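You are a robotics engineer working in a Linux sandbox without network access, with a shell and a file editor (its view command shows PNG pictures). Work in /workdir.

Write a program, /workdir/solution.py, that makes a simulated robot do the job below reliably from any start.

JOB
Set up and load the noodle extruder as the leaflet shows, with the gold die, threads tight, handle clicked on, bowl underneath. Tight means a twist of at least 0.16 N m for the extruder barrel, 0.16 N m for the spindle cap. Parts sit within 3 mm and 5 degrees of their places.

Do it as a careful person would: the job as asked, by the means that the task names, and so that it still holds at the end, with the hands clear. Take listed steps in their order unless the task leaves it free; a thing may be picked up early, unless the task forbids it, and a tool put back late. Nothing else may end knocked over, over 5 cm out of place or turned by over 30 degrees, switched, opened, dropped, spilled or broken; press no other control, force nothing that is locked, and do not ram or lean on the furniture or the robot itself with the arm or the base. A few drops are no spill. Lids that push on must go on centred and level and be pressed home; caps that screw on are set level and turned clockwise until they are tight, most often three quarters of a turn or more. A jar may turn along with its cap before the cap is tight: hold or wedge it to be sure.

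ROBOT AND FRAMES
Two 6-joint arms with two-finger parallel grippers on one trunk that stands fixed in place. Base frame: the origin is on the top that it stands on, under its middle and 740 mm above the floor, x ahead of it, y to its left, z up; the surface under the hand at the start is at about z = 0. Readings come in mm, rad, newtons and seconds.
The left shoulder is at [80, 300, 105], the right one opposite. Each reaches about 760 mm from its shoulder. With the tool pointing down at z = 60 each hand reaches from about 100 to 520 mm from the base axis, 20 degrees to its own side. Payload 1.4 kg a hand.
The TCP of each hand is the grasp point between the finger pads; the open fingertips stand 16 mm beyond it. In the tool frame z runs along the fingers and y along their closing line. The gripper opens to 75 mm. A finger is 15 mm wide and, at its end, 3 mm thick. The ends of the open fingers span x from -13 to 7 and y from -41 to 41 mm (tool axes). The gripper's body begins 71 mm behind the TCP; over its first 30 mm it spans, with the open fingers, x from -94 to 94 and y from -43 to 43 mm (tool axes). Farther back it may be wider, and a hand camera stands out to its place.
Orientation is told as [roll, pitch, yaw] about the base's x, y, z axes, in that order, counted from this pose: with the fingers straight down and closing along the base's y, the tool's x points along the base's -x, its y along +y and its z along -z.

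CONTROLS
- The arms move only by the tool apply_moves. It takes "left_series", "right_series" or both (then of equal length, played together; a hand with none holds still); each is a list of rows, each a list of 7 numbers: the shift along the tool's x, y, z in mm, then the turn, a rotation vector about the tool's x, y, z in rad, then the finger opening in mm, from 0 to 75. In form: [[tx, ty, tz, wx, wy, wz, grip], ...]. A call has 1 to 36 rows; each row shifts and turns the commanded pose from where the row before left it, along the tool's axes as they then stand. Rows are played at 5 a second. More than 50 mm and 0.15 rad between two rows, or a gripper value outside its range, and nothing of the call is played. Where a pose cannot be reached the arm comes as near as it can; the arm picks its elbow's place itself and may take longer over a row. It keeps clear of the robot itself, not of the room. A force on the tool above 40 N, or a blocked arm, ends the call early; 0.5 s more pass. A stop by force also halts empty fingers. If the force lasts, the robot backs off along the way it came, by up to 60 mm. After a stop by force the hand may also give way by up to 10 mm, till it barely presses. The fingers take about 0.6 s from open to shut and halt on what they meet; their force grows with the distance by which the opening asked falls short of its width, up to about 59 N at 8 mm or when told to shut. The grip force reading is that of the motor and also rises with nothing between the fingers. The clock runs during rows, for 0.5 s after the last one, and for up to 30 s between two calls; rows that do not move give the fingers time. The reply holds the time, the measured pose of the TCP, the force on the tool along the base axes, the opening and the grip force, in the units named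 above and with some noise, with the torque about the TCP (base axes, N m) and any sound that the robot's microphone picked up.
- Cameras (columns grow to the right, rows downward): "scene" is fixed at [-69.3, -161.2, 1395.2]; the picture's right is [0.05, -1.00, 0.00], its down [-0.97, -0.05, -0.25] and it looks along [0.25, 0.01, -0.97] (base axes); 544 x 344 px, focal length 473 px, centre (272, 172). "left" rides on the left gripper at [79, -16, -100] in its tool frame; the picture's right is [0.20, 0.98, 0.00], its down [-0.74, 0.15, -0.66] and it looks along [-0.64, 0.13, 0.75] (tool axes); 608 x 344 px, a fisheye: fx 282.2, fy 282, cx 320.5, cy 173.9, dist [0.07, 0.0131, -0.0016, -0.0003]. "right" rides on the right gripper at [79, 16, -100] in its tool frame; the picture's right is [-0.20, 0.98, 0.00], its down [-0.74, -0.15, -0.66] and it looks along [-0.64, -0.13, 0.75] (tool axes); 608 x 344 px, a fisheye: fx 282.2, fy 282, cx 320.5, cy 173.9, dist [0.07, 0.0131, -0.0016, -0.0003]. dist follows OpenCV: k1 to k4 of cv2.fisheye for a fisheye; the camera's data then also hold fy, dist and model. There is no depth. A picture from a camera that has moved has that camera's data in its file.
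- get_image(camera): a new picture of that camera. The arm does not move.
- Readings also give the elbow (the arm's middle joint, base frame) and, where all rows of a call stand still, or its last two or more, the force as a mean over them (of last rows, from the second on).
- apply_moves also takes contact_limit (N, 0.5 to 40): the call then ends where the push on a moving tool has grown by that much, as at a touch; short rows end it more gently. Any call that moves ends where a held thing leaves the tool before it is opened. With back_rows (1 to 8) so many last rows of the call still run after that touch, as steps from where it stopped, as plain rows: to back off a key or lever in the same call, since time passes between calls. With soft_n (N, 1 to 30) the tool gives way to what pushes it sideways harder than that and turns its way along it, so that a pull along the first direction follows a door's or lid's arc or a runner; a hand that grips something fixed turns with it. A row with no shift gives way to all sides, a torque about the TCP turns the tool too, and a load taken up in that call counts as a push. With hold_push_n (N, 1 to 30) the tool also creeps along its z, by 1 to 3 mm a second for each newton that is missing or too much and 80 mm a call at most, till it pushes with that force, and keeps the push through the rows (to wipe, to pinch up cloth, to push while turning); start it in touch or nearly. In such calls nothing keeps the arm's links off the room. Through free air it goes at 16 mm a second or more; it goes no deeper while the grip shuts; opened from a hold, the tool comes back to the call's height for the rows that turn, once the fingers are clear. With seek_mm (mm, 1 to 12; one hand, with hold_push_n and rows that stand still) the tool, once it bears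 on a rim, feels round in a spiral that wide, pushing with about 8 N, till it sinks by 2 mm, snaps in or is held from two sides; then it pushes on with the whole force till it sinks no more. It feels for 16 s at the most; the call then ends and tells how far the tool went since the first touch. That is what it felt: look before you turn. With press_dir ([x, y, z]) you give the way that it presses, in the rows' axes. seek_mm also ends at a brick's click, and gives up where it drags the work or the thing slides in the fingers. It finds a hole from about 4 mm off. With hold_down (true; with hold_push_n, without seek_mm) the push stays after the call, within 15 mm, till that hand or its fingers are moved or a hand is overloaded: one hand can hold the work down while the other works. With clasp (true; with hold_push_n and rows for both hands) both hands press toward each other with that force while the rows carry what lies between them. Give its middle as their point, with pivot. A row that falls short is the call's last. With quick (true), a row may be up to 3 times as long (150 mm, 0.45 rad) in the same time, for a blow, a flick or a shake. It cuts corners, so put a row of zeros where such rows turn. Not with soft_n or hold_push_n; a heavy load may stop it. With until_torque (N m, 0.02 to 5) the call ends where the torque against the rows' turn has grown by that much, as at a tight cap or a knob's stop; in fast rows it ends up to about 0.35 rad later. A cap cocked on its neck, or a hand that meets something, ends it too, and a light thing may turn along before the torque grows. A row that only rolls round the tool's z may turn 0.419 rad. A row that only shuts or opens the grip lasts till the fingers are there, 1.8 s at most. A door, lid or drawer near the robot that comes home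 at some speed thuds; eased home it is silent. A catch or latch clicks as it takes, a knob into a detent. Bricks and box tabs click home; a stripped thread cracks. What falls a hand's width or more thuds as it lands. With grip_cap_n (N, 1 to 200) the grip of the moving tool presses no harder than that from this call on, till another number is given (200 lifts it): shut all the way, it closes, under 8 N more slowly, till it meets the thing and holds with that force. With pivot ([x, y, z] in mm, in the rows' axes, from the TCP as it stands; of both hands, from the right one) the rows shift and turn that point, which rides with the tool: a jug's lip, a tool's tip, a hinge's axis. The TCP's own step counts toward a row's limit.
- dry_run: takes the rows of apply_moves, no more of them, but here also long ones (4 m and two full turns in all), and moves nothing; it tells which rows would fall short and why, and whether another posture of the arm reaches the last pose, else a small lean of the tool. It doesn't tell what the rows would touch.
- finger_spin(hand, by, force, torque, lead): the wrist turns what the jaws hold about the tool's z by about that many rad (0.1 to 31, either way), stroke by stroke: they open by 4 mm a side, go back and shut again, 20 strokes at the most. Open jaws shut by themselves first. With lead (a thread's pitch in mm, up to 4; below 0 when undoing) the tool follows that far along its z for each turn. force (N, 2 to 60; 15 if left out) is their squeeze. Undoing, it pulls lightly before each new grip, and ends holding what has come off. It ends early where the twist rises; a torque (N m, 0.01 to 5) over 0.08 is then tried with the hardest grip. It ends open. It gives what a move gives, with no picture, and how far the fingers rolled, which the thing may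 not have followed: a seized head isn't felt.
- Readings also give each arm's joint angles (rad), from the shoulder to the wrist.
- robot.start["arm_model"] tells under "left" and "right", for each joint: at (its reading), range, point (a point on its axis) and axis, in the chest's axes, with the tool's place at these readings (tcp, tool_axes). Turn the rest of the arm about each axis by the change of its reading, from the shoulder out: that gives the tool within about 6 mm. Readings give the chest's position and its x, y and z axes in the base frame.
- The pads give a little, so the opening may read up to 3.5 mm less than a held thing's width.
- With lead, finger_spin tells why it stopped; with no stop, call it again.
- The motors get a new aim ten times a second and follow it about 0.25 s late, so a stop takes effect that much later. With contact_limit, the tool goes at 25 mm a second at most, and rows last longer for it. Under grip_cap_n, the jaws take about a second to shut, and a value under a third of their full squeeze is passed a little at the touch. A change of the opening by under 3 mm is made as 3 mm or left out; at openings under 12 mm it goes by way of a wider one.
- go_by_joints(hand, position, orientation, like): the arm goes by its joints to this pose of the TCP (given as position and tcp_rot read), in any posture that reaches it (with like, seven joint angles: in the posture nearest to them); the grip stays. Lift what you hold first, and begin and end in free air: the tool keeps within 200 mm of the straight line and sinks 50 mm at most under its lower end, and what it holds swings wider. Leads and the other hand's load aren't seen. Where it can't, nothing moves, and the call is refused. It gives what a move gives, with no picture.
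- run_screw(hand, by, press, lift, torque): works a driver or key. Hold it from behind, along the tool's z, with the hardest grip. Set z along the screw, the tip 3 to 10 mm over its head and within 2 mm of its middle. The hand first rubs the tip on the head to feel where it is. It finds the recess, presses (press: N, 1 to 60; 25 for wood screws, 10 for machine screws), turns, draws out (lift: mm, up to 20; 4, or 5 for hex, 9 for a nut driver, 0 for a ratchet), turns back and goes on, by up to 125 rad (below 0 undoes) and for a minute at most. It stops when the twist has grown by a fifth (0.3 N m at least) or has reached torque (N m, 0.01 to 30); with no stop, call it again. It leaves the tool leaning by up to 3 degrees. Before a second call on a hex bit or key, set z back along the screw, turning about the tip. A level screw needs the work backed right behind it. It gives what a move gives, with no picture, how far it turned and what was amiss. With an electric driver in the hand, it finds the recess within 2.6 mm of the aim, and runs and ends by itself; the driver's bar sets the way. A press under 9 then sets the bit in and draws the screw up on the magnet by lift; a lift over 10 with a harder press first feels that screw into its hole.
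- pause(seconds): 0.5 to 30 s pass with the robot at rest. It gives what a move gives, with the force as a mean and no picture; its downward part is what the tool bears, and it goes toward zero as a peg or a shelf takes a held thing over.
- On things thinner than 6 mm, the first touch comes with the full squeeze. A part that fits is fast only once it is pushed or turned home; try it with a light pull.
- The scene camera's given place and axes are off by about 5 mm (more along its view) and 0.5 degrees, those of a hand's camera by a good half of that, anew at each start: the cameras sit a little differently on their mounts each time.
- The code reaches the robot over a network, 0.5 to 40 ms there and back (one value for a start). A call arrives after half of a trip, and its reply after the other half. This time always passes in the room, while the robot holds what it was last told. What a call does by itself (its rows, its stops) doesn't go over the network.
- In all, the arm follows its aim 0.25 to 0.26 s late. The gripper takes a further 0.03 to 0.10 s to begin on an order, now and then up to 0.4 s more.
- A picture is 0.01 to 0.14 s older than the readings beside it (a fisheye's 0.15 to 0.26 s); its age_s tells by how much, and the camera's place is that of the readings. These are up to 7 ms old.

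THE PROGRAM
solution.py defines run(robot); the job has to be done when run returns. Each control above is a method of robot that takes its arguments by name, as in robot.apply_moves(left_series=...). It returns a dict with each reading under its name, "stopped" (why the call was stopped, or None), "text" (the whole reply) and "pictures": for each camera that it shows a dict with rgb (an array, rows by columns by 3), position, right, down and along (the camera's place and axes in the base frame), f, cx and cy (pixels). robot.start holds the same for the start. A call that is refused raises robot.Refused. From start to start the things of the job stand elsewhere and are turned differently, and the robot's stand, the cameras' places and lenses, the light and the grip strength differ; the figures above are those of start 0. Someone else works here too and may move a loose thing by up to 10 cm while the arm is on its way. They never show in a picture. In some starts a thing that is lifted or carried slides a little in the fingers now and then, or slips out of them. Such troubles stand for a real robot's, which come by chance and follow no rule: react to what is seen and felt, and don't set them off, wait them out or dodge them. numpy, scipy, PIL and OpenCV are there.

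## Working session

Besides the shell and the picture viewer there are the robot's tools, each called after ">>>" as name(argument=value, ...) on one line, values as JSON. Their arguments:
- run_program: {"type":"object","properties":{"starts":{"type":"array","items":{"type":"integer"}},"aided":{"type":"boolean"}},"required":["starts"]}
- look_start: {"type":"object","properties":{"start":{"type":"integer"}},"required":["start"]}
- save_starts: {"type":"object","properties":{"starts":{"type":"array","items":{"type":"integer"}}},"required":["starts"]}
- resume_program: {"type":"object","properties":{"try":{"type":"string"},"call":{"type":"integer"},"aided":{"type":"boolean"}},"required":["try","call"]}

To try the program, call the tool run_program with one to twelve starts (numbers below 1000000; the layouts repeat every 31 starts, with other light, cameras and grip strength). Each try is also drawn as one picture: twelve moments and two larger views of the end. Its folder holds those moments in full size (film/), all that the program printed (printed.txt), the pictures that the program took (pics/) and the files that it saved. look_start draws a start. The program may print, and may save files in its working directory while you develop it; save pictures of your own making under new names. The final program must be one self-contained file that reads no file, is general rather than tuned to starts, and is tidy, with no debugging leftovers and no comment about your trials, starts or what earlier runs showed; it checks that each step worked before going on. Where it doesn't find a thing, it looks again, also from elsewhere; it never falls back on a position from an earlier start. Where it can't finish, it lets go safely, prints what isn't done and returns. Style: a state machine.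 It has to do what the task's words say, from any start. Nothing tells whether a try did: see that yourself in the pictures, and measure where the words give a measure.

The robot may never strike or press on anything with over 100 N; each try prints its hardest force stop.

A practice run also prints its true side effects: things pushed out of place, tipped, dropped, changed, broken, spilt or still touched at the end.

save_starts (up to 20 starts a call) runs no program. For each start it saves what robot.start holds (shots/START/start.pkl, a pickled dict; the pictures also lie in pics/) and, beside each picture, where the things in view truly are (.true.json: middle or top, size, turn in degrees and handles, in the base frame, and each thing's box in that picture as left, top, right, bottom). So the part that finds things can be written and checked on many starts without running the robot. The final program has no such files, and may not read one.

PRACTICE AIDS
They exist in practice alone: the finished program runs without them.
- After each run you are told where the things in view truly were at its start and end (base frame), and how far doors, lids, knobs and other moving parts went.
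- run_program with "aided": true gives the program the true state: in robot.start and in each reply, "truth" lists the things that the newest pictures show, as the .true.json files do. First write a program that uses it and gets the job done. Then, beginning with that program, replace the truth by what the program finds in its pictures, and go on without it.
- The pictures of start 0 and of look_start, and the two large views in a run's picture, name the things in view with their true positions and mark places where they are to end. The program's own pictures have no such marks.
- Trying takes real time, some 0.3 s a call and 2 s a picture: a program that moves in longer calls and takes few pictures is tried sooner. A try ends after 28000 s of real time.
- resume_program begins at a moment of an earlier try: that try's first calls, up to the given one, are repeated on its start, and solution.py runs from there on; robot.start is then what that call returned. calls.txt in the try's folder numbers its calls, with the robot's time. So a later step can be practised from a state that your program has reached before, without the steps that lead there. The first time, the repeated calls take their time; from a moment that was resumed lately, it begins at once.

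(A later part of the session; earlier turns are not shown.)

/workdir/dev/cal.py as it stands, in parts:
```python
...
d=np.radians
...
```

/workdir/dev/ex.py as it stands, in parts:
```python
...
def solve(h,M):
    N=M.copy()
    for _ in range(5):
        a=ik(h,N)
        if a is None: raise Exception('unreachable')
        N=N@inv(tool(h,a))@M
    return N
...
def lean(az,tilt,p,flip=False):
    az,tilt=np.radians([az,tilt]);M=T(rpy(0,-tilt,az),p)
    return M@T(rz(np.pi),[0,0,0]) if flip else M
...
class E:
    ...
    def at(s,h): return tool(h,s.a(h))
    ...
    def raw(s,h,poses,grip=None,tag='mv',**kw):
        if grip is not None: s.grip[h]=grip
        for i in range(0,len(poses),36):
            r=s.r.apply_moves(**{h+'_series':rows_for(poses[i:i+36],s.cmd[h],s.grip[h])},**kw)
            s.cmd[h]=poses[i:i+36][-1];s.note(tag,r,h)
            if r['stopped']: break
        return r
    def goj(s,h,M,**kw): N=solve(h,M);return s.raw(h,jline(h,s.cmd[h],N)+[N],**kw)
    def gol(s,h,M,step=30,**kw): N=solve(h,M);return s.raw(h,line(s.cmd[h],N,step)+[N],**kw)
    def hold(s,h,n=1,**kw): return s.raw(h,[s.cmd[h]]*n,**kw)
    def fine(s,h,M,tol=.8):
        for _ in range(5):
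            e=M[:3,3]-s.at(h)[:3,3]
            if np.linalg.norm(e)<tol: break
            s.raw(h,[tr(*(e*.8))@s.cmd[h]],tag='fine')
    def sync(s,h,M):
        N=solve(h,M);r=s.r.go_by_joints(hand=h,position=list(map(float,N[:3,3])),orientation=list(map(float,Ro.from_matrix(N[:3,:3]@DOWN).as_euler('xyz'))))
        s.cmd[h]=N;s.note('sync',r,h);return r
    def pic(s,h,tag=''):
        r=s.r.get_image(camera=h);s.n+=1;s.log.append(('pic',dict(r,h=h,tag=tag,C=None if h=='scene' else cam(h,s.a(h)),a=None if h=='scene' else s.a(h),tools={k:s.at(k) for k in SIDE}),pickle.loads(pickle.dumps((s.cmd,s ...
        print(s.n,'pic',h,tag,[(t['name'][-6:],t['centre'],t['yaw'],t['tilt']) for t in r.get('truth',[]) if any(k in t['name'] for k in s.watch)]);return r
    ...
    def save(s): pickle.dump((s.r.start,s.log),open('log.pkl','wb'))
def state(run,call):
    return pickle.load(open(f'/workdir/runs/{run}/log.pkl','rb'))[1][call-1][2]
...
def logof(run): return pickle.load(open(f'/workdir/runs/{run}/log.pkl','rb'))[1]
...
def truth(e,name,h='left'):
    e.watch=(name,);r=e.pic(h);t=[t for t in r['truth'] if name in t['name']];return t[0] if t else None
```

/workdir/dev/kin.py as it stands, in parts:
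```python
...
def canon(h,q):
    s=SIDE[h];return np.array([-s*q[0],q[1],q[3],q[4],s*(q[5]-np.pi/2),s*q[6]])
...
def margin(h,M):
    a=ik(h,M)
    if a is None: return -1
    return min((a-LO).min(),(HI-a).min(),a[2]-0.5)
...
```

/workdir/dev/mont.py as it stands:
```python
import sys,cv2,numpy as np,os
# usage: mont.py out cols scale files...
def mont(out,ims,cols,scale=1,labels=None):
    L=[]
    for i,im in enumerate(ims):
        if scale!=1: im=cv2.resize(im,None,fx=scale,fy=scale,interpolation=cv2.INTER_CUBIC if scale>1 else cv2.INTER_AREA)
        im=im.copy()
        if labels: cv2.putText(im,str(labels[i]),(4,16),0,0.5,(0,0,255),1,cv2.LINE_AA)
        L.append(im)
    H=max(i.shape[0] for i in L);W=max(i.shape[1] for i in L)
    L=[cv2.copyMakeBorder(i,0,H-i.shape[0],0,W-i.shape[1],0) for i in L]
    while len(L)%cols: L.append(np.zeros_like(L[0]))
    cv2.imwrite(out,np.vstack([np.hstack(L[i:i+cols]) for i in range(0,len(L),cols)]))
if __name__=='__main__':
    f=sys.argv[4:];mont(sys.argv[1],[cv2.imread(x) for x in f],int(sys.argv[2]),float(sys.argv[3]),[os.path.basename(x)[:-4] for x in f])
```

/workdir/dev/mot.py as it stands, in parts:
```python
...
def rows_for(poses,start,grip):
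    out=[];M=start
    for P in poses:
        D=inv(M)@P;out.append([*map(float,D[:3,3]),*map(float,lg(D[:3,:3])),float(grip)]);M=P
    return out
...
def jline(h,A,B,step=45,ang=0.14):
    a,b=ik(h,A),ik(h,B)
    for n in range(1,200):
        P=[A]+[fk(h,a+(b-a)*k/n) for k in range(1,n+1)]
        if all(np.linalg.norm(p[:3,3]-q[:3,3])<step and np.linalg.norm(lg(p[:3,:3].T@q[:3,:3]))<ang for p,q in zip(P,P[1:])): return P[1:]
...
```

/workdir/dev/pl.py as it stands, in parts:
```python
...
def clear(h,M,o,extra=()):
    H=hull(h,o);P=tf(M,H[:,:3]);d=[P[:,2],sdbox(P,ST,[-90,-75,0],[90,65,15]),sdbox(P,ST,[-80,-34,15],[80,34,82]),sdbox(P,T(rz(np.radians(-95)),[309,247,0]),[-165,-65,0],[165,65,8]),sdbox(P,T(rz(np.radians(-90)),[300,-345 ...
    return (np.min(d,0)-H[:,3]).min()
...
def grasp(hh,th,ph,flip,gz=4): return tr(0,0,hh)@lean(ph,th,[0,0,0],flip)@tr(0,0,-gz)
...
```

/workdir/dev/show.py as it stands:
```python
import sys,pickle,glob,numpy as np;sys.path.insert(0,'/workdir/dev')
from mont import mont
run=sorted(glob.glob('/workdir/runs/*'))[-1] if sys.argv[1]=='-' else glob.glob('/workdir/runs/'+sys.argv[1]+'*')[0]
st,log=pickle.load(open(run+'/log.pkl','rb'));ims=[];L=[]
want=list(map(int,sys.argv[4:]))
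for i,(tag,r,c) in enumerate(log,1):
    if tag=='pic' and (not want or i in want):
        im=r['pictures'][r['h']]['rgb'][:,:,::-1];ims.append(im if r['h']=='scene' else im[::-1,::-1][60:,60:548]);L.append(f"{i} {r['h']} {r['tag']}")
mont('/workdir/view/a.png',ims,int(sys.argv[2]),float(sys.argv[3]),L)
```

```bash
cd /workdir; cat $(ls -d runs/* | tail -1)/out.txt | grep -v fine| cut -c1-170
```

```text
1 mv l t110 at [303.  -32.4 145.1] e [-0.1 -0.5  4.4] [-0.2 -0.3  0.5] F [-1.1 -1.6  1.3] T [0.02, 0.17, 0.05] w 49.2 34.8  
2 pic left a-15 [(' stand', [300.0, -34.0, 47.0], -91.0, 0), ('barrel', [305.0, -34.0, 126.0], 149.0, 0)]
3 mv l t111 at [303.6 -31.3 143.9] e [-0.3 -0.2  4.2] [-0.3 -0.1  0.7] F [-2.8  0.   2. ] T [-0.11, -0.24, 0.09] w 49.2 35.0  
4 pic left a-30 [(' stand', [300.0, -34.0, 47.0], -91.0, 0), ('barrel', [305.0, -34.0, 126.0], 134.0, 0)]
5 mv l t112 at [304.1 -31.  144.2] e [-0.8 -0.5  4.1] [-0.4 -0.1  0.1] F [-3.2  1.   2.8] T [-0.09, -0.14, 0.09] w 49.2 34.7  
6 pic left a-45 [(' stand', [300.0, -34.0, 47.0], -91.0, 0), ('barrel', [305.0, -34.0, 126.0], 118.0, 0)]
7 mv l t114 at [304.1 -30.2 143.4] e [-1.4 -0.4  3.9] [-0.6 -0.2 -0.1] F [-2.2  1.3  0.3] T [0.19, 0.04, 0.05] w 49.2 34.7  
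8 pic left a-60 [(' stand', [300.0, -34.0, 47.0], -91.0, 0), ('barrel', [305.0, -34.0, 126.0], 103.0, 0)]
9 mv l t115 at [305.1 -30.3 143.5] e [-1.7 -0.1  3.6] [-0.7 -0.1  0.1] F [-3.3  0.6  1. ] T [0.22, 0.06, 0.04] w 49.2 34.3  
10 pic left a-75 [(' stand', [300.0, -34.0, 47.0], -91.0, 0), ('barrel', [305.0, -34.0, 126.0], 88.0, 0)]
11 mv l t116 at [306.5 -30.  143.5] e [-2.2  0.2  3.3] [-0.6  0.1 -0.2] F [-4.1  1.9  0.5] T [0.03, -0.11, 0.06] w 49.2 35.3  
12 pic left a-90 [(' stand', [300.0, -34.0, 47.0], -91.0, 0), ('barrel', [305.0, -34.0, 126.0], 73.0, 0)]
13 mv l t118 at [306.7 -30.1 143.5] e [-2.7  0.4  3.4] [-0.5  0.3  0.3] F [-3.8  0.2 -0.2] T [-0.01, 0.03, 0.03] w 49.2 35.1  
14 pic left a-105 [(' stand', [300.0, -34.0, 47.0], -91.0, 0), ('barrel', [305.0, -34.0, 125.0], 59.0, 0)]
15 sync l t119 at [306.  -30.5 143.5] e [-0.3 -0.2  0.6] [-0.  0. -0.] F [0.5 0.2 1.3] T [0.03, 0.09, 0.01] w 49.2 34.9  
16 mv l t120 at [306.  -30.5 143.5] e [-0.5 -0.3  0.6] [-0.   0.  -0.1] F [ 0.3 -0.3  0. ] T [0.0, -0.02, 0.03] w 75.0 0.1  
17 pic left open [(' stand', [300.0, -34.0, 47.0], -91.0, 0), ('barrel', [305.0, -34.0, 125.0], 59.0, 0)]
18 mv l t121 at [313.7  -4.1 149.9] e [-1.   0.7 -5.5] [0.3 0.5 0.2] F [-0.1 -0.9 -1.3] T [-0.01, -0.04, 0.06] w 75.0 0.1  
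19 mv l t126 at [287.9 -37.2 170.6] e [-0.9  1.5 -0.3] [-0.3  0.2 -0.3] F [-2.3  6.8 -3.6] T [-0.02, 0.0, 0.0] w 75.0 0.0  
20 pic left regrasp [(' stand', [300.0, -34.0, 47.0], -91.0, 0), ('barrel', [305.0, -34.0, 125.0], 59.0, 0)]
21 mv l t126 at [302.2 -35.6 145.5] e [-1.  -1.1 -0. ] [ 0.1  0.2 -0. ] F [ 1.2 -3.8  3. ] T [0.05, 0.03, 0.09] w 75.0 0.0  
24 mv l t130 at [303.6 -33.6 146.6] e [-1.5  0.1  0.4] [ 0.2  0.2 -0.1] F [-1.4  2.6 -0.9] T [-0.17, -0.23, -0.04] w 50.0 17.4  
25 pic left shut [(' stand', [300.0, -34.0, 47.0], -91.0, 0), ('barrel', [305.0, -34.0, 125.0], 59.0, 0)]
26 mv l t132 at [303.3 -32.7 146.5] e [0.1 1.3 3.5] [-0.1 -0.6  0.5] F [ 1.7 -6.3  4.7] T [0.04, -0.04, 0.11] w 50.0 17.0  
27 pic left a15 [(' stand', [300.0, -34.0, 47.0], -91.0, 0), ('barrel', [305.0, -34.0, 125.0], 39.0, 0)]
28 mv l t133 at [302.7 -32.7 146.2] e [-0.7  0.6  3.1] [-0.1 -0.4  1.1] F [ 0.6 -1.6  2.3] T [-0.22, 0.07, 0.09] w 50.0 17.3  
29 pic left a-5 [(' stand', [300.0, -34.0, 47.0], -91.0, 0), ('barrel', [305.0, -34.0, 125.0], 20.0, 0)]
30 mv l t135 at [303.1 -32.1 146.3] e [-0.4  0.9  2.8] [-0.3 -0.3  0.8] F [ 4.4 -5.2  5.9] T [0.08, 0.13, 0.11] w 50.0 17.7  
31 pic left a-25 [(' stand', [300.0, -34.0, 47.0], -91.0, 0), ('barrel', [305.0, -34.0, 125.0], 0.0, 0)]
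32 mv l t136 at [304.2 -31.9 146.1] e [-0.2  0.8  2.5] [-0.3 -0.2  1. ] F [-0.4 -0.2  0.3] T [0.14, 0.14, 0.11] w 50.0 17.8  
33 pic left a-45 [(' stand', [300.0, -34.0, 47.0], -91.0, 0), ('barrel', [305.0, -34.0, 125.0], -20.0, 0)]
34 mv l t137 at [305.1 -31.2 146. ] e [-0.4  0.8  2.7] [-0.1 -0.2  0.5] F [ 2.9 -3.1  3.4] T [0.01, 0.18, 0.01] w 50.0 17.9  
35 pic left a-65 [(' stand', [300.0, -34.0, 47.0], -91.0, 0), ('barrel', [305.0, -34.0, 125.0], -41.0, 0)]
36 mv l t139 at [305.1 -31.6 145.9] e [-0.2  0.9  2.4] [-0.1 -0.1  0.9] F [-1.3  0.1  0. ] T [0.2, 0.23, 0.06] w 50.0 18.3  
37 pic left a-85 [(' stand', [300.0, -34.0, 47.0], -91.0, 0), ('barrel', [305.0, -34.0, 124.0], -61.0, 0)]
38 mv l t140 at [305.3 -31.6 145.5] e [-0.5  0.9  2.3] [ 0.  -0.2  1.2] F [-1.1  1.   0.1] T [0.22, 0.26, 0.03] w 50.0 17.3  
39 pic left a-105 [(' stand', [300.0, -34.0, 47.0], -91.0, 0), ('barrel', [305.0, -34.0, 124.0], -80.0, 0)]
40 mv l t141 at [305.3 -32.1 144.8] e [-0.9  0.7  1.2] [ 0.  -0.1  0.3] F [-3.5  2.9 -2.2] T [0.02, -0.03, -0.01] w 75.0 0.1  
41 mv l t146 at [301.7 -33.  146.3] e [-1.2  2.2  0.6] [-0.3 -0.  -0.2] F [-2.8  6.5 -3.8] T [-0.02, 0.01, -0.04] w 75.0 0.0  
45 mv l t151 at [304.  -34.  144.2] e [-0.8  1.  -1.1] [0.1 0.2 0.1] F [ 0.5 -0.1  0.3] T [0.13, 0.06, 0.04] w 49.8 17.3  
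46 pic left shut [(' stand', [300.0, -34.0, 47.0], -91.0, 0), ('barrel', [305.0, -34.0, 124.0], -80.0, 0)]
47 mv l t152 at [304.2 -33.1 144.1] e [1.1 1.  0.4] [ 0.2 -0.6  0.7] F [ 0.7 -2.4  1.3] T [-0.13, 0.0, 0.04] w 49.8 16.7  
48 pic left a15 [(' stand', [300.0, -34.0, 47.0], -91.0, 0), ('barrel', [305.0, -34.0, 124.0], -100.0, 0)]
49 mv l t154 at [304.  -32.8 142.9] e [1.  0.6 0.2] [ 0.1 -0.3  0.7] F [ 0.7 -1.4  1.1] T [-0.06, 0.03, 0.05] w 49.8 17.1  
50 pic left a-5 [(' stand', [300.0, -34.0, 47.0], -91.0, 0), ('barrel', [305.0, -34.0, 124.0], -120.0, 0)]
51 mv l t155 at [303.2 -33.4 143. ] e [-0.6 -0.6 -0.1] [ 0.2 -0.2  0.6] F [0.1 0.2 0.4] T [-0.1, 0.09, 0.14] w 49.8 17.1  
52 pic left a-25 [(' stand', [300.0, -34.0, 47.0], -91.0, 0), ('barrel', [305.0, -34.0, 124.0], -140.0, 0)]
53 mv l t156 at [304.1 -32.3 142.9] e [ 0.5  0.  -0.3] [-0.1 -0.3  0.8] F [-1.2  1.4  1.2] T [-0.02, 0.12, 0.07] w 49.8 17.0  
54 pic left a-45 [(' stand', [300.0, -34.0, 47.0], -91.0, 0), ('barrel', [305.0, -34.0, 124.0], -160.0, 0)]
55 mv l t158 at [305.2 -32.  143. ] e [ 0.1  0.  -0.3] [ 0.2 -0.3  0.8] F [-1.1  1.2 -0.3] T [0.0, 0.18, 0.05] w 49.8 16.7  
56 pic left a-65 [(' stand', [300.0, -34.0, 47.0], -91.0, 0), ('barrel', [305.0, -34.0, 123.0], -180.0, 0)]
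57 mv l t159 at [306.  -31.8 143.3] e [-0.   0.4 -0.6] [ 0.4 -0.4  0.9] F [-2.   0.8  0.6] T [0.15, 0.14, 0.03] w 49.8 17.0  
58 pic left a-85 [(' stand', [300.0, -34.0, 47.0], -91.0, 0), ('barrel', [305.0, -34.0, 123.0], 160.0, 0)]
59 mv l t161 at [306.  -32.  143.3] e [-0.2  0.7 -0.7] [ 0.2 -0.3  0.2] F [-3.5  1.8  0.1] T [0.01, -0.04, 0.04] w 49.8 16.7  
60 pic left a-105 [(' stand', [300.0, -34.0, 47.0], -91.0, 0), ('barrel', [305.0, -34.0, 123.0], 139.0, 0)]
61 mv l t162 at [306.7 -32.8 143.8] e [0.3 0.1 0.7] [ 0.2 -0.2 -0. ] F [-3.5  2.8 -2.4] T [0.05, -0.03, 0.04] w 74.8 0.0  
62 mv l t167 at [301. -34. 147.] e [-2.1  0.9  1.5] [-0.   0.2 -0.2] F [-3.4  8.5 -5.8] T [-0.01, -0.02, -0.08] w 74.8 0.2  
64 mv l t170 at [303.3 -34.2 145. ] e [-2.   1.2  0.8] [ 0.3  0.1 -0.2] F [ 0.7 -1.3  0.9] T [0.11, 0.16, 0.02] w 49.4 17.8  
65 pic left shut [(' stand', [300.0, -34.0, 47.0], -91.0, 0), ('barrel', [305.0, -34.0, 123.0], 139.0, 0)]
66 mv l t171 at [303.  -33.5 144.1] e [0.  0.5 1.3] [ 0.3 -0.4  0.8] F [ 1.1 -2.7  1.2] T [-0.09, 0.06, 0.05] w 49.4 17.3  
67 pic left a15 [(' stand', [300.0, -34.0, 47.0], -91.0, 0), ('barrel', [305.0, -34.0, 123.0], 120.0, 0)]
68 mv l t173 at [303.7 -32.9 144.7] e [0.1 0.5 0.9] [ 0.2 -0.1  0.7] F [ 0.6 -1.8  1.5] T [-0.15, 0.06, 0.09] w 49.4 17.9  
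69 pic left a-5 [(' stand', [300.0, -34.0, 47.0], -91.0, 0), ('barrel', [305.0, -34.0, 123.0], 100.0, 0)]
70 mv l t174 at [303.7 -32.5 144.1] e [-0.1  0.4  0.8] [ 0.1 -0.2  0.8] F [ 1.  -2.9  3.2] T [0.07, 0.12, 0.01] w 49.4 18.1  
71 pic left a-25 [(' stand', [300.0, -34.0, 47.0], -91.0, 0), ('barrel', [305.0, -34.0, 123.0], 80.0, 0)]
72 mv l t175 at [304.5 -31.8 144.5] e [0.2 0.7 0.7] [-0.2 -0.3  0.7] F [-1.  -0.2  1.1] T [0.03, 0.14, 0.08] w 49.2 18.0  
73 pic left a-45 [(' stand', [300.0, -34.0, 47.0], -91.0, 0), ('barrel', [305.0, -34.0, 122.0], 60.0, 0)]
74 mv l t177 at [304.5 -32.3 144.3] e [-0.4  0.4  0.4] [-0.1 -0.2  0.6] F [-1.   1.5  0. ] T [-0.06, 0.18, 0.09] w 49.2 18.0  
75 pic left a-65 [(' stand', [300.0, -34.0, 47.0], -91.0, 0), ('barrel', [305.0, -34.0, 122.0], 40.0, 0)]
76 mv l t178 at [305.5 -31.4 143.7] e [-0.2  0.7  0.2] [ 0.2 -0.3  0.4] F [-2.2  0.2 -0.9] T [0.06, 0.22, 0.05] w 49.2 18.0  
77 pic left a-85 [(' stand', [300.0, -34.0, 47.0], -91.0, 0), ('barrel', [305.0, -34.0, 122.0], 19.0, 0)]
78 mv l t180 at [305.9 -32.  143.7] e [-0.3  1.   0.1] [ 0.1 -0.3  0.3] F [-2.7  2.8 -0.4] T [-0.13, -0.13, 0.08] w 49.2 17.6  
79 pic left a-105 [(' stand', [300.0, -34.0, 47.0], -91.0, 0), ('barrel', [305.0, -34.0, 122.0], -1.0, 0)]
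80 mv l t181 at [306.2 -32.5 144.2] e [0.  0.6 0.6] [ 0.1 -0.2  0.1] F [-1.8  1.3 -1.1] T [0.03, -0.02, 0.02] w 75.0 0.1  
81 mv l t186 at [301.5 -34.4 147.6] e [-1.4  0.5  1.8] [-0.2  0.  -0. ] F [ 0.6  0.2 -0.8] T [0.0, 0.03, -0.02] w 75.0 0.0  
83 mv l t189 at [303.  -34.3 145.6] e [-1.8  1.   1.6] [ 0.3  0.1 -0. ] F [-1.1  2.2 -0.4] T [-0.29, -0.22, -0.03] w 49.8 17.2  
84 pic left shut [(' stand', [300.0, -34.0, 47.0], -91.0, 0), ('barrel', [305.0, -34.0, 122.0], -1.0, 0)]
85 mv l t190 at [302.7 -33.4 145.5] e [-0.2  0.9  1.6] [ 0.4 -0.4  1.3] F [ 1.2 -2.8  3. ] T [0.01, -0.01, 0.12] w 49.8 17.1  
86 pic left a15 [(' stand', [300.0, -34.0, 47.0], -91.0, 0), ('barrel', [305.0, -34.0, 122.0], -19.0, 0)]
87 mv l t192 at [303.1 -32.4 144.5] e [-0.2  0.8  1.5] [ 0.2 -0.2  1. ] F [ 0.3 -1.   2.6] T [-0.27, -0.04, 0.04] w 49.6 17.9  
88 pic left a-5 [(' stand', [300.0, -34.0, 47.0], -91.0, 0), ('barrel', [305.0, -34.0, 122.0], -39.0, 0)]
89 mv l t193 at [303.1 -32.7 144.8] e [-0.5  0.5  1.4] [ 0.2 -0.3  0.9] F [-0.1 -1.   1.3] T [-0.13, 0.08, 0.05] w 49.6 17.8  
90 pic left a-25 [(' stand', [300.0, -34.0, 47.0], -91.0, 0), ('barrel', [305.0, -34.0, 121.0], -59.0, 0)]
91 mv l t194 at [303.6 -32.3 144.5] e [-0.6  0.5  0.9] [ 0.1 -0.3  0.7] F [-1.2  1.8  0.3] T [-0.11, 0.07, 0.08] w 49.6 17.6  
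92 pic left a-45 [(' stand', [300.0, -34.0, 47.0], -91.0, 0), ('barrel', [305.0, -34.0, 121.0], -80.0, 0)]
93 mv l t196 at [305.2 -31.3 144.4] e [-0.1  1.1  0.8] [ 0.  -0.3  0.6] F [-2.5  2.4  0.7] T [-0.03, -0.04, 0.09] w 49.6 17.6  
94 pic left a-65 [(' stand', [300.0, -34.0, 47.0], -91.0, 0), ('barrel', [305.0, -34.0, 121.0], -99.0, 0)]
95 mv l t197 at [305.8 -31.4 144.4] e [0.1 1.1 0.8] [ 0.1 -0.4  0.7] F [-2.4  2.1  0. ] T [0.04, 0.15, 0.06] w 49.6 16.7  
96 pic left a-85 [(' stand', [300.0, -34.0, 47.0], -91.0, 0), ('barrel', [305.0, -34.0, 121.0], -119.0, 0)]
97 mv l t199 at [306.4 -31.5 144.1] e [0.2 1.2 0.6] [ 0.3 -0.6  0.2] F [-4.9  3.6  0. ] T [-0.01, -0.09, 0.11] w 49.6 16.5  
98 pic left a-105 [(' stand', [300.0, -34.0, 47.0], -91.0, 0), ('barrel', [305.0, -34.0, 121.0], -139.0, 0)]
99 mv l t200 at [305.9 -31.7 144. ] e [-0.3  1.   0.8] [ 0.3 -0.6  0.1] F [ 0.7 -0.2  0. ] T [-0.03, 0.0, -0.01] w 74.6 0.1  
```

```bash
cd /workdir; cat > solution.py <<'E'
import sys;sys.path.insert(0,'/workdir/dev')
from pl import *
def run(robot):
    e=E(robot,state('013_start0',99));e.watch=('barrel','stand')
    try:
        L,R='left','right';ring=np.array([305.2,-34.3,0])
        P=lambda a,z=0:T(np.eye(3),ring+[0,0,84+z])@grasp(58,30,a,0)
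        for k,f in enumerate((12,25)):
            e.raw(L,[solve(L,P(a)) for a in range(-125,16,7)],grip=75);e.fine(L,P(15),pt=(0,0,4));e.hold(L,1,grip=0,grip_cap_n=f);e.pic(L,'shut')
            for a in range(15,-125,-10):
                e.raw(L,[solve(L,P(b,-1)) for b in np.linspace(a,a-10,3)[1:]]+[solve(L,P(a-10,-1))]);r=e.pic(L,'a%d'%a)
                if abs([t for t in r['truth'] if 'stand' in t['name']][0]['yaw']+91)>8: return
            e.hold(L,2,grip=75)
    finally: e.save()
E
```

```text
(no output)
```

>>> resume_program(try="013_start0", call=226, aided=true)

```text
start 0: the program ran to its end; ended at 246 s after 57 calls; force stops 0; side effects: nx barrel is still touched; picture: runs/014_start0/film.png
truly, at the start (base frame, mm): noodle extruder stand middle [300.0, -34.0, 47.0], turned -91.0 degrees; round hole die middle [439.0, 204.0, 11.0], turned -8.0 degrees; buckwheat dough roll middle [247.0, -182.0, 39.0], turned -46.0 degrees; extruder piston middle [346.0, -182.0, 20.0], turned -38.0 degrees; blue noodle bowl middle [382.0, -480.0, 23.0], turned 95.0 degrees; extruder barrel middle [355.0, 121.0, 36.0], turned 123.0 degrees; spindle cap middle [241.0, 127.0, 24.0], turned 49.0 degrees; spindle handle middle [300.0, -351.0, 19.0], turned -90.0 degrees; extruder parts board middle [309.0, 247.0, 4.0], turned -95.0 degrees; slotted die middle [311.0, 376.0, 19.0], turned -95.0 degrees; dough board middle [300.0, -345.0, 4.0], turned -90.0 degrees; noodle extruder leaflet middle [593.0, -61.0, 133.0], turned -82.0 degrees; purple towel middle [641.0, -490.0, 23.0], its own corners [[645.0, -409.0, 3.0], [530.0, -507.0, 9.0], [741.0, -549.0, 3.0], [609.0, -416.0, 48.0]], 27% lying open
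truly, at the end (base frame, mm): noodle extruder stand middle [299.0, -30.0, 47.0], turned -103.0 degrees; buckwheat dough roll middle [247.0, -182.0, 39.0], turned -46.0 degrees; extruder piston middle [346.0, -182.0, 20.0], turned -38.0 degrees; blue noodle bowl middle [382.0, -480.0, 23.0], turned 95.0 degrees; extruder barrel middle [304.0, -31.0, 120.0], turned 151.0 degrees; spindle cap middle [241.0, 127.0, 24.0], turned 49.0 degrees; spindle handle middle [300.0, -351.0, 19.0], turned -90.0 degrees; dough board middle [300.0, -345.0, 4.0], turned -90.0 degrees; noodle extruder leaflet middle [593.0, -61.0, 133.0], turned -82.0 degrees; extruder parts board middle [309.0, 247.0, 4.0], turned -95.0 degrees; slotted die middle [311.0, 376.0, 19.0], turned -95.0 degrees
```

```bash
cd /workdir; cat $(ls -d runs/* | tail -1)/out.txt | grep -v fine| cut -c1-170
```

```text
1 mv l t205 at [301.  -33.5 146.6] e [-1.9  0.8  1.7] [-0.  -0.1 -0.4] F [-0.6  1.7 -1.4] T [-0.05, 0.1, -0.05] w 74.6 0.0  
7 mv l t211 at [302.7 -34.2 147.3] e [-1.2 -0.3  0.5] [ 0.   0.1 -0.1] F [-0.8  2.2 -1.1] T [0.18, 0.08, 0.01] w 50.0 14.5  
8 pic left shut [(' stand', [300.0, -34.0, 47.0], -91.0, 0), ('barrel', [305.0, -34.0, 121.0], -139.0, 0)]
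9 mv l t212 at [302.5 -33.7 147.7] e [-0.8  0.9  2.4] [ 0.3 -0.4  1.1] F [ 0.1 -1.6  3.8] T [-0.26, -0.15, 0.07] w 50.0 14.5  
10 pic left a15 [(' stand', [300.0, -34.0, 47.0], -91.0, 0), ('barrel', [305.0, -34.0, 121.0], -148.0, 0)]
11 mv l t213 at [302.4 -33.1 146.9] e [-0.6  1.1  2.5] [ 0.3 -0.5  1. ] F [ 0.3 -0.8  2.3] T [-0.22, -0.06, 0.05] w 50.0 14.8  
12 pic left a5 [(' stand', [300.0, -34.0, 47.0], -91.0, 0), ('barrel', [305.0, -34.0, 121.0], -158.0, 0)]
13 mv l t215 at [302.9 -33.  147.5] e [-0.6  1.1  2.3] [ 0.2 -0.2  0.5] F [ 0.3 -1.7  2.2] T [-0.16, 0.02, 0.05] w 50.0 14.8  
14 pic left a-5 [(' stand', [300.0, -34.0, 47.0], -91.0, 0), ('barrel', [305.0, -34.0, 121.0], -168.0, 0)]
15 mv l t216 at [302.9 -32.3 147. ] e [-0.8  1.   2.2] [ 0.2 -0.2  1.1] F [-0.1 -1.2  1.6] T [-0.18, -0.02, 0.14] w 50.0 14.9  
16 pic left a-15 [(' stand', [300.0, -34.0, 47.0], -91.0, 0), ('barrel', [305.0, -34.0, 120.0], -178.0, 0)]
17 mv l t217 at [304.7 -33.7 146.4] e [ 1.4 -0.6  2.2] [-0.1 -0.3  1.4] F [ 1.2 -2.   1. ] T [0.05, -0.02, 0.15] w 49.4 10.3  
18 pic left a-25 [(' stand', [300.0, -34.0, 47.0], -91.0, 0), ('barrel', [305.0, -34.0, 120.0], 180.0, 0)]
19 mv l t218 at [305.7 -33.9 146.5] e [ 1.9 -0.7  2.3] [-0.7 -0.4  1.7] F [ 2.7 -4.7  2.6] T [0.1, -0.07, 0.38] w 49.2 10.6  
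20 pic left a-35 [(' stand', [300.0, -34.0, 47.0], -91.0, 0), ('barrel', [305.0, -34.0, 120.0], 171.0, 0)]
21 mv l t219 at [305.9 -34.  146.9] e [ 1.6 -1.6  2.1] [-0.7 -0.2  2.1] F [ 0.1 -2.   0.5] T [0.08, -0.02, 0.39] w 49.6 10.6  
22 pic left a-45 [(' stand', [300.0, -34.0, 47.0], -91.0, 0), ('barrel', [305.0, -34.0, 120.0], 163.0, 0)]
23 mv l t221 at [305.2 -34.1 146.2] e [ 1.1 -1.8  2.1] [-0.7 -0.2  1.4] F [-0.2 -2.2 -0.3] T [0.05, 0.05, 0.32] w 50.2 14.6  
24 pic left a-55 [(' stand', [300.0, -34.0, 47.0], -91.0, 0), ('barrel', [305.0, -34.0, 120.0], 162.0, 0)]
25 mv l t222 at [306.  -35.8 146.5] e [ 1.4 -3.8  2.2] [-0.9 -0.5  1.1] F [-2.5  1.4 -0.2] T [-0.11, -0.07, 0.28] w 49.2 9.7  
26 pic left a-65 [(' stand', [300.0, -34.0, 47.0], -91.0, 0), ('barrel', [305.0, -34.0, 120.0], 162.0, 0)]
27 mv l t223 at [305.5 -33.9 146.5] e [ 0.5 -1.7  2.2] [-0.5  0.   1.5] F [-1.8  1.2 -0.7] T [-0.07, 0.05, 0.22] w 50.0 15.0  
28 pic left a-75 [(' stand', [300.0, -34.0, 47.0], -91.0, 0), ('barrel', [305.0, -34.0, 120.0], 162.0, 0)]
29 mv l t224 at [305.3 -34.2 146.6] e [-0.4 -1.9  2.3] [-0.8 -0.3  0.7] F [-2.   1.  -0.4] T [-0.04, 0.04, 0.11] w 49.6 12.5  
30 pic left a-85 [(' stand', [300.0, -34.0, 47.0], -91.0, 0), ('barrel', [305.0, -34.0, 120.0], 162.0, 0)]
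31 mv l t225 at [304.6 -33.6 146. ] e [-0.8 -1.1  2.3] [-0.3  0.1  1.5] F [-2.6  0.8  0. ] T [0.04, 0.07, 0.29] w 50.0 14.4  
32 pic left a-95 [(' stand', [300.0, -34.0, 47.0], -91.0, 0), ('barrel', [305.0, -34.0, 120.0], 162.0, 0)]
33 mv l t226 at [304.5 -34.4 147.2] e [-1.5 -1.8  2.5] [-0.8  0.2  1. ] F [-2.5  0.7 -0.3] T [-0.02, -0.06, 0.21] w 49.8 13.6  
34 pic left a-105 [(' stand', [300.0, -34.0, 47.0], -91.0, 0), ('barrel', [305.0, -34.0, 120.0], 162.0, 0)]
35 mv l t228 at [304.2 -33.7 147. ] e [-1.9 -0.9  2.5] [-0.3  0.2  1.2] F [-2.6  1.8  1.2] T [0.01, 0.13, 0.33] w 49.8 13.2  
36 pic left a-115 [(' stand', [300.0, -34.0, 47.0], -91.0, 0), ('barrel', [305.0, -34.0, 120.0], 162.0, 0)]
37 mv l t229 at [304.9 -32.1 146.2] e [-1.7  0.4  2.2] [-0.2 -0.1 -0. ] F [-2.5  1.8 -1.4] T [0.01, 0.01, 0.06] w 74.8 0.1  
38 mv l t234 at [301.4 -34.3 146.7] e [-2.2  0.1  1.3] [-0.  -0.1 -0.2] F [-2.9  8.7 -5.2] T [-0.07, 0.05, -0.07] w 74.8 0.0  
42 mv l t238 at [302.  -34.1 146.4] e [-4.2  0.7  1.2] [ 0.4  0.2 -0.3] F [-0.3  0.1  0.2] T [0.11, 0.03, 0.07] w 49.4 23.1  
43 pic left shut [(' stand', [300.0, -34.0, 47.0], -91.0, 0), ('barrel', [305.0, -34.0, 120.0], 162.0, 0)]
44 mv l t239 at [299.4 -34.  146.3] e [-3.7  0.9  1.9] [-0.3  0.2  1.8] F [-0.9 -2.1  3.3] T [-0.04, 0.01, 0.46] w 50.0 27.3  
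45 pic left a15 [(' stand', [300.0, -34.0, 47.0], -91.0, 0), ('barrel', [305.0, -34.0, 120.0], 162.0, 0)]
46 mv l t240 at [296.5 -32.3 146.7] e [-6.4  2.1  1.9] [-0.   0.6  1.6] F [ 0.  -5.1  5.2] T [0.05, 0.04, 0.31] w 49.6 24.8  
47 pic left a5 [(' stand', [300.0, -34.0, 47.0], -91.0, 0), ('barrel', [305.0, -34.0, 120.0], 162.0, 0)]
48 mv l t242 at [300.2 -31.  146.3] e [-3.4  2.6  1.4] [-0.4  0.5  2.6] F [-2.6  0.3  1. ] T [0.13, 0.02, 0.59] w 49.6 25.3  
49 pic left a-5 [(' stand', [300.0, -33.0, 47.0], -92.0, 0), ('barrel', [305.0, -34.0, 120.0], 161.0, 0)]
50 mv l t243 at [302.9 -32.1 146.4] e [-0.9  1.4  1.7] [-0.3 -0.3  2.5] F [-0.3 -3.   2.1] T [0.0, -0.05, 0.47] w 50.0 27.1  
51 pic left a-15 [(' stand', [301.0, -33.0, 47.0], -94.0, 0), ('barrel', [306.0, -33.0, 120.0], 159.0, 0)]
52 mv l t244 at [304.9 -34.4 146. ] e [ 1.7 -1.2  1.8] [-0.4 -0.1  2.6] F [ 1.7 -3.1  1.4] T [0.17, -0.03, 0.51] w 49.2 22.4  
53 pic left a-25 [(' stand', [301.0, -33.0, 47.0], -94.0, 0), ('barrel', [306.0, -33.0, 120.0], 159.0, 0)]
54 mv l t245 at [305.1 -32.8 146.1] e [ 1.2 -0.2  1.6] [-0.8 -0.1  3.9] F [ 0.1 -3.3  2.3] T [0.16, -0.01, 0.73] w 49.6 24.6  
55 pic left a-35 [(' stand', [300.0, -31.0, 47.0], -99.0, 0), ('barrel', [304.0, -32.0, 120.0], 154.0, 0)]
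56 mv l t246 at [304.8 -32.7 146. ] e [ 0.5 -0.   1.3] [-0.3  0.1  3.3] F [ 0.2 -1.4  1.8] T [-0.01, 0.07, 0.48] w 50.0 26.9  
57 pic left a-45 [(' stand', [299.0, -30.0, 47.0], -103.0, 0), ('barrel', [304.0, -31.0, 120.0], 151.0, 0)]
```

```bash
cd /workdir; cat >> dev/ex.py <<'E'
def servo(e,h,name,goal,n=5):
    for k in range(n):
        t=truth(e,name,h);d=np.array(goal,float)-t['centre']
        if np.abs(d[:2]).max()<.6 and abs(d[2])<1.6: break
        e.raw(h,[tr(*(np.clip(d,-4,4)*.7))@e.cmd[h]],tag='fine')
E
cat > solution.py <<'E'
import sys;sys.path.insert(0,'/workdir/dev')
from pl import *
def run(robot):
    e=E(robot,state('014_start0',37))
    try:
        L,R='left','right';ring=np.array([305.2,-34.3,0])
        e.gol(L,e.at(L)@tr(0,0,-60));e.goj(L,lean(0,30,[330,260,200]))
        e.watch=('dough r',);g=grasp(52,32,0,0,8);D=T(rz(.6),[247,-182,8]);G=D@g
        e.goj(R,G@tr(0,0,-60));e.pic(R,'pre');e.gol(R,G,step=15);e.fine(R,G,w=(1,1,1),tol=1.2,pt=(0,0,8))
        e.hold(R,1,grip=0,grip_cap_n=4);e.hold(R,4);e.pic(R,'gripped');g=inv(D)@e.at(R)
        e.gol(R,tr(0,0,170)@G);e.pic(R,'lifted');P=lambda z:T(rz(.8),ring+[0,0,z])@g
        e.goj(R,P(178));e.gol(R,P(166));e.fine(R,P(166),pt=inv(g)[:3,3]);e.pic(R,'over');e.gol(R,P(118),step=8);e.pic(R,'in')
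        e.hold(R,3,grip=60);e.pic(R,'open');e.gol(R,tr(0,0,40)@e.at(R));e.pic(R,'up')
        e.watch=('piston',);g=grasp(18,25,0,0,11);D=T(rz(.5),[346,-182,8]);G=D@g
        e.goj(R,tr(0,0,160)@G,grip=45);e.gol(R,G@tr(0,0,-50));e.pic(R,'pre');e.gol(R,G,step=15);e.fine(R,G,w=(1,1,1),tol=1.2,pt=(0,0,8))
        e.hold(R,1,grip=0,grip_cap_n=20);e.pic(R,'gripped');g=inv(D)@e.at(R)
        e.gol(R,tr(0,0,170)@G);e.pic(R,'lifted');P=lambda z:T(rz(.8),ring+[0,0,z])@g
        e.goj(R,P(178));e.gol(R,P(164));e.fine(R,P(164),pt=inv(g)[:3,3]);servo(e,R,'piston',[305,-34,174])
        for k in range(6): e.raw(R,[tr(0,0,-3.5)@e.cmd[R]]);truth(e,'piston',R)
        e.sync(R,e.at(R));e.hold(R,2,grip=24);e.pic(R,'open');e.gol(R,tr(0,0,40)@e.at(R));e.watch=('piston','dough r');e.pic(R,'up')
    finally: e.save()
E
```

```text
(no output)
```

>>> resume_program(try="014_start0", call=263, aided=true)

```text
start 0: the program crashed; ended at 252 s after 19 calls; force stops 0; side effects: none; picture: runs/015_start0/film.png
truly, at the start (base frame, mm): noodle extruder stand middle [300.0, -34.0, 47.0], turned -91.0 degrees; round hole die middle [439.0, 204.0, 11.0], turned -8.0 degrees; buckwheat dough roll middle [247.0, -182.0, 39.0], turned -46.0 degrees; extruder piston middle [346.0, -182.0, 20.0], turned -38.0 degrees; blue noodle bowl middle [382.0, -480.0, 23.0], turned 95.0 degrees; extruder barrel middle [355.0, 121.0, 36.0], turned 123.0 degrees; spindle cap middle [241.0, 127.0, 24.0], turned 49.0 degrees; spindle handle middle [300.0, -351.0, 19.0], turned -90.0 degrees; extruder parts board middle [309.0, 247.0, 4.0], turned -95.0 degrees; slotted die middle [311.0, 376.0, 19.0], turned -95.0 degrees; dough board middle [300.0, -345.0, 4.0], turned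 -90.0 degrees; noodle extruder leaflet middle [593.0, -61.0, 133.0], turned -82.0 degrees; purple towel middle [641.0, -490.0, 23.0], its own corners [[645.0, -409.0, 3.0], [530.0, -507.0, 9.0], [741.0, -549.0, 3.0], [609.0, -416.0, 48.0]], 27% lying open
truly, at the end (base frame, mm): noodle extruder stand middle [300.0, -34.0, 47.0], turned -91.0 degrees; buckwheat dough roll middle [247.0, -182.0, 39.0], turned -46.0 degrees; extruder piston middle [346.0, -182.0, 20.0], turned -38.0 degrees; blue noodle bowl middle [382.0, -480.0, 23.0], turned 95.0 degrees; extruder barrel middle [305.0, -34.0, 120.0], turned 162.0 degrees; spindle cap middle [241.0, 127.0, 24.0], turned 49.0 degrees; spindle handle middle [300.0, -351.0, 19.0], turned -90.0 degrees; extruder parts board middle [309.0, 247.0, 4.0], turned -95.0 degrees; slotted die middle [311.0, 376.0, 19.0], turned -95.0 degrees; dough board middle [300.0, -345.0, 4.0], turned -90.0 degrees; noodle extruder leaflet middle [593.0, -61.0, 133.0], turned -82.0 degrees
Traceback (most recent call last):
  File "solution.py", line 12, in run
    e.goj(R,P(178));e.gol(R,P(166));e.fine(R,P(166),pt=inv(g)[:3,3]);e.pic(R,'over');e.gol(R,P(118),step=8);e.pic(R,'in')
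                                    ~~~~~~^^^^^^^^^^^^^^^^^^^^^^^^^^
  File "/workdir/dev/ex.py", line 78, in fine3
    c=tf(s.cmd[h],pt);R=rv(r*.6);s.raw(h,[T(R,c-R@c+e*gain)@s.cmd[h]],tag='fine')
                                 ~~~~~^^^^^^^^^^^^^^^^^^^^^^^^^^^^^^^^^^^^^^^^^^^
  File "/workdir/dev/ex.py", line 43, in raw
    r=s.r.apply_moves(**{h+'_series':rows_for(poses[i:i+36],s.cmd[h],s.grip[h])},**kw)
Refused: row 1 steps farther than a row can; nothing moved
```

```bash
cd /workdir; cat $(ls -d runs/* | tail -1)/out.txt | grep -v fine| cut -c1-170;python3 dev/show.py - 5 .6
```

```text
1 mv l t230 at [315.1 -14.3 182.2] e [ -6.9  -7.7 -15.9] [-0.2 -0.3 -0.2] F [-2.9  0.9 -2.3] T [0.01, 0.02, 0.03] w 74.8 0.0  left hand out of reach, approached as far as
2 mv l t234 at [323.8 252.6 183.8] e [ -6.7  -7.8 -16.6] [-0.3  0.2 -0.8] F [1.8 0.1 2.3] T [0.0, 0.04, -0.02] w 74.8 0.0  
3 mv r t236 at [ 217.6 -202.4  118.2] e [ 0.4 -0.2  0.7] [0.2 0.1 0.2] F [ 2.7 -1.   3.4] T [-0.04, 0.07, 0.04] w 75.0 0.0  
4 pic right pre [('h roll', [247.0, -182.0, 39.0], -46.0, 0)]
5 mv r t236 at [ 226.6 -196.7  101.4] e [-16.  -11.6  34.7] [0.3 0.  0.2] F [-0.5 -0.3  1.5] T [-0.05, 0.08, 0.03] w 75.0 0.0  right hand out of reach, approached as far 
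12 mv r t246 at [ 226.9 -195.9  100.1] e [-98.2 -68.4 199.4] [1.2 0.  0.8] F [0.1 0.2 0.3] T [0.01, 0.07, -0.01] w 0.0 0.1  
13 mv r t248 at [ 226.9 -195.9  100.1] e [-98.3 -68.5 199.4] [1.2 0.  0.8] F [-0.2  0.8  0.7] T [0.0, 0.04, -0.03] w 0.0 0.1  
14 pic right gripped [('h roll', [247.0, -182.0, 39.0], -46.0, 0)]
15 mv r t250 at [ 182.9 -231.8  264.5] e [-59.6 -46.2  28. ] [0.5 0.1 0.1] F [-0.6  0.4 -2.6] T [0.01, -0.03, -0.03] w 0.0 0.0  right hand out of reach, approached as far
16 pic right lifted [('h roll', [247.0, -182.0, 39.0], -46.0, 0)]
17 mv r t251 at [ 224.8 -100.7  300.1] e [-63.1 -48.5  30.1] [ 0.4 -0.   0.1] F [-0.9 -1.1 -1.9] T [0.0, -0.01, -0.03] w 0.0 0.1  
18 mv r t252 at [226.2 -99.7 288.7] e [-61.4 -47.2  30.3] [0.3 0.2 0.1] F [1.1 1.6 2.5] T [-0.02, 0.05, 0.01] w 0.0 0.0  
```

View /workdir/view/a.png

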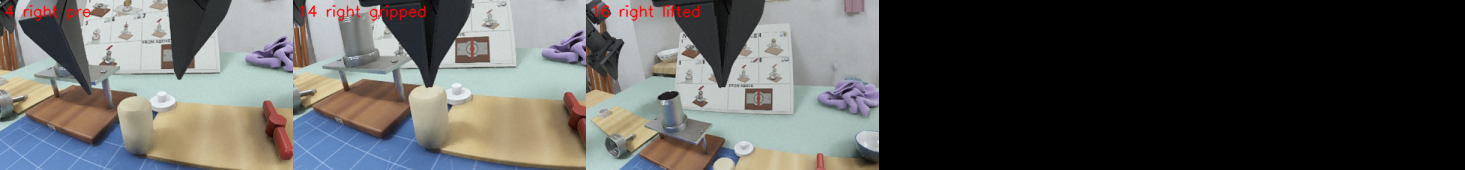

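```bash
cd /workdir; grep -h "out of reach" runs/015_start0/out.txt | cut -c130-520 | head -4; python3 - <<'E'
import sys;sys.path.insert(0,'/workdir/dev')
from pl import *
L=logof('015_start0')
for i in (1,5): h='left' if i==1 else 'right';a=canon(h,L[i-1][1][h+'_joint angles']);M,P=fk(h,a,True);print(np.degrees(a),P,(M@CAM[h])[:3,3])
L=logof('007_start0')
for i in (20,28,36): print(L[i-1][1]['text'].count('reach'),[l for l in L[i-1][1]['text'].split('\n') if 'reach' in l])
E
```

```text
t hand out of reach, approached as far as the arm can: row 3 (row 3: joint 4 at its end (1 is at the shoulder); short by 19.0 mm and 0.0 rad)
ght hand out of reach, approached as far as the arm can: row 2 (row 2: the arm would meet the robot's body; short by 8.0 mm and 0.0 rad)
right hand out of reach, approached as far as the arm can: row 1 (row 1: the arm would meet the robot's body; short by 33.0 mm and 0.0 rad)
right hand out of reach, approached as far as the arm can: row 1 (row 1: the arm would meet the robot's body; short by 32.0 mm and 0.0 rad)
[-45.378  27.788  55.978  87.605 -29.496 -77.922] [array([ 74.048, 285.765, 105.   ]), array([160.502, 198.162, 338.554]), array([327.002,  29.449, 424.802]), array([334.8  ,  21.547, 351.639])] [367.466  87.006 231.63 ]
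[ 28.992 -37.013 138.312  48.128   4.515   6.818] [array([  77.494, -290.306,  105.   ]), array([ -61.518, -367.336,  315.804]), array([ 158.91 , -245.192,  326.638]), array([ 191.832, -226.949,  262.925])] [ 124.555 -256.817  143.193]
0 []
0 []
0 []
```

```bash
cd /workdir; cat > solution.py <<'E'
import sys;sys.path.insert(0,'/workdir/dev')
from pl import *
def run(robot):
    e=E(robot);rng=np.random.default_rng(1);out=[]
    e.sync('right',lean(-40,30,[350,-450,200]));h='left';e.sync(h,lean(0,25,[360,300,170]))
    while len(out)<260:
        az=rng.uniform(-110,60);r=rng.uniform(60,330)
        p=np.array([60,300,0])+[r*np.cos(np.radians(az)),r*np.sin(np.radians(az)),rng.uniform(20,260)]
        M=lean(az+rng.uniform(-100,100),rng.uniform(0,85),p)@T(rz(rng.uniform(-1.5,1.5)),[0,0,0])
        if margin(h,M)<.03 or clear(h,M,75)<-100: continue
        P=jline(h,e.cmd[h],M,step=25,ang=.2)
        if len(P)>36: continue
        try: r=robot.dry_run(left_series=rows_for(P,e.cmd[h],75))
        except robot.Refused as x: print(x);continue
        out.append((P,r['text']))
        if len(out)<6: print(r['text'],{k:v for k,v in r.items() if k!='text'})
    pickle.dump(out,open('dry.pkl','wb'))
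E
```

```text
(no output)
```

>>> run_program(starts=[0], aided=true)

```text
start 0: the program ran to its end; ended at 10 s after 262 calls; force stops 0; side effects: none; picture: runs/016_start0/film.png
truly, at the start (base frame, mm): noodle extruder stand middle [300.0, -34.0, 47.0], turned -91.0 degrees; round hole die middle [439.0, 204.0, 11.0], turned -8.0 degrees; buckwheat dough roll middle [247.0, -182.0, 39.0], turned -46.0 degrees; extruder piston middle [346.0, -182.0, 20.0], turned -38.0 degrees; blue noodle bowl middle [382.0, -480.0, 23.0], turned 95.0 degrees; extruder barrel middle [355.0, 121.0, 36.0], turned 123.0 degrees; spindle cap middle [241.0, 127.0, 24.0], turned 49.0 degrees; spindle handle middle [300.0, -351.0, 19.0], turned -90.0 degrees; extruder parts board middle [309.0, 247.0, 4.0], turned -95.0 degrees; slotted die middle [311.0, 376.0, 19.0], turned -95.0 degrees; dough board middle [300.0, -345.0, 4.0], turned -90.0 degrees; noodle extruder leaflet middle [593.0, -61.0, 133.0], turned -82.0 degrees; purple towel middle [641.0, -490.0, 23.0], its own corners [[645.0, -409.0, 3.0], [530.0, -507.0, 9.0], [741.0, -549.0, 3.0], [609.0, -416.0, 48.0]], 27% lying open
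truly, at the end (base frame, mm): noodle extruder stand middle [300.0, -34.0, 47.0], turned -91.0 degrees; round hole die middle [439.0, 204.0, 11.0], turned -8.0 degrees; buckwheat dough roll middle [247.0, -182.0, 39.0], turned -46.0 degrees; extruder piston middle [346.0, -182.0, 20.0], turned -38.0 degrees; blue noodle bowl middle [382.0, -480.0, 23.0], turned 95.0 degrees; extruder barrel middle [355.0, 121.0, 36.0], turned 123.0 degrees; spindle cap middle [241.0, 127.0, 24.0], turned 49.0 degrees; spindle handle middle [300.0, -351.0, 19.0], turned -90.0 degrees; slotted die middle [311.0, 376.0, 19.0], turned -95.0 degrees; extruder parts board middle [309.0, 247.0, 4.0], turned -95.0 degrees; dough board middle [300.0, -345.0, 4.0], turned -90.0 degrees; purple towel middle [641.0, -490.0, 23.0], its own corners [[645.0, -409.0, 3.0], [530.0, -507.0, 9.0], [741.0, -549.0, 3.0], [609.0, -416.0, 48.0]], 27% lying open; noodle extruder leaflet middle [593.0, -61.0, 133.0], turned -82.0 degrees
```

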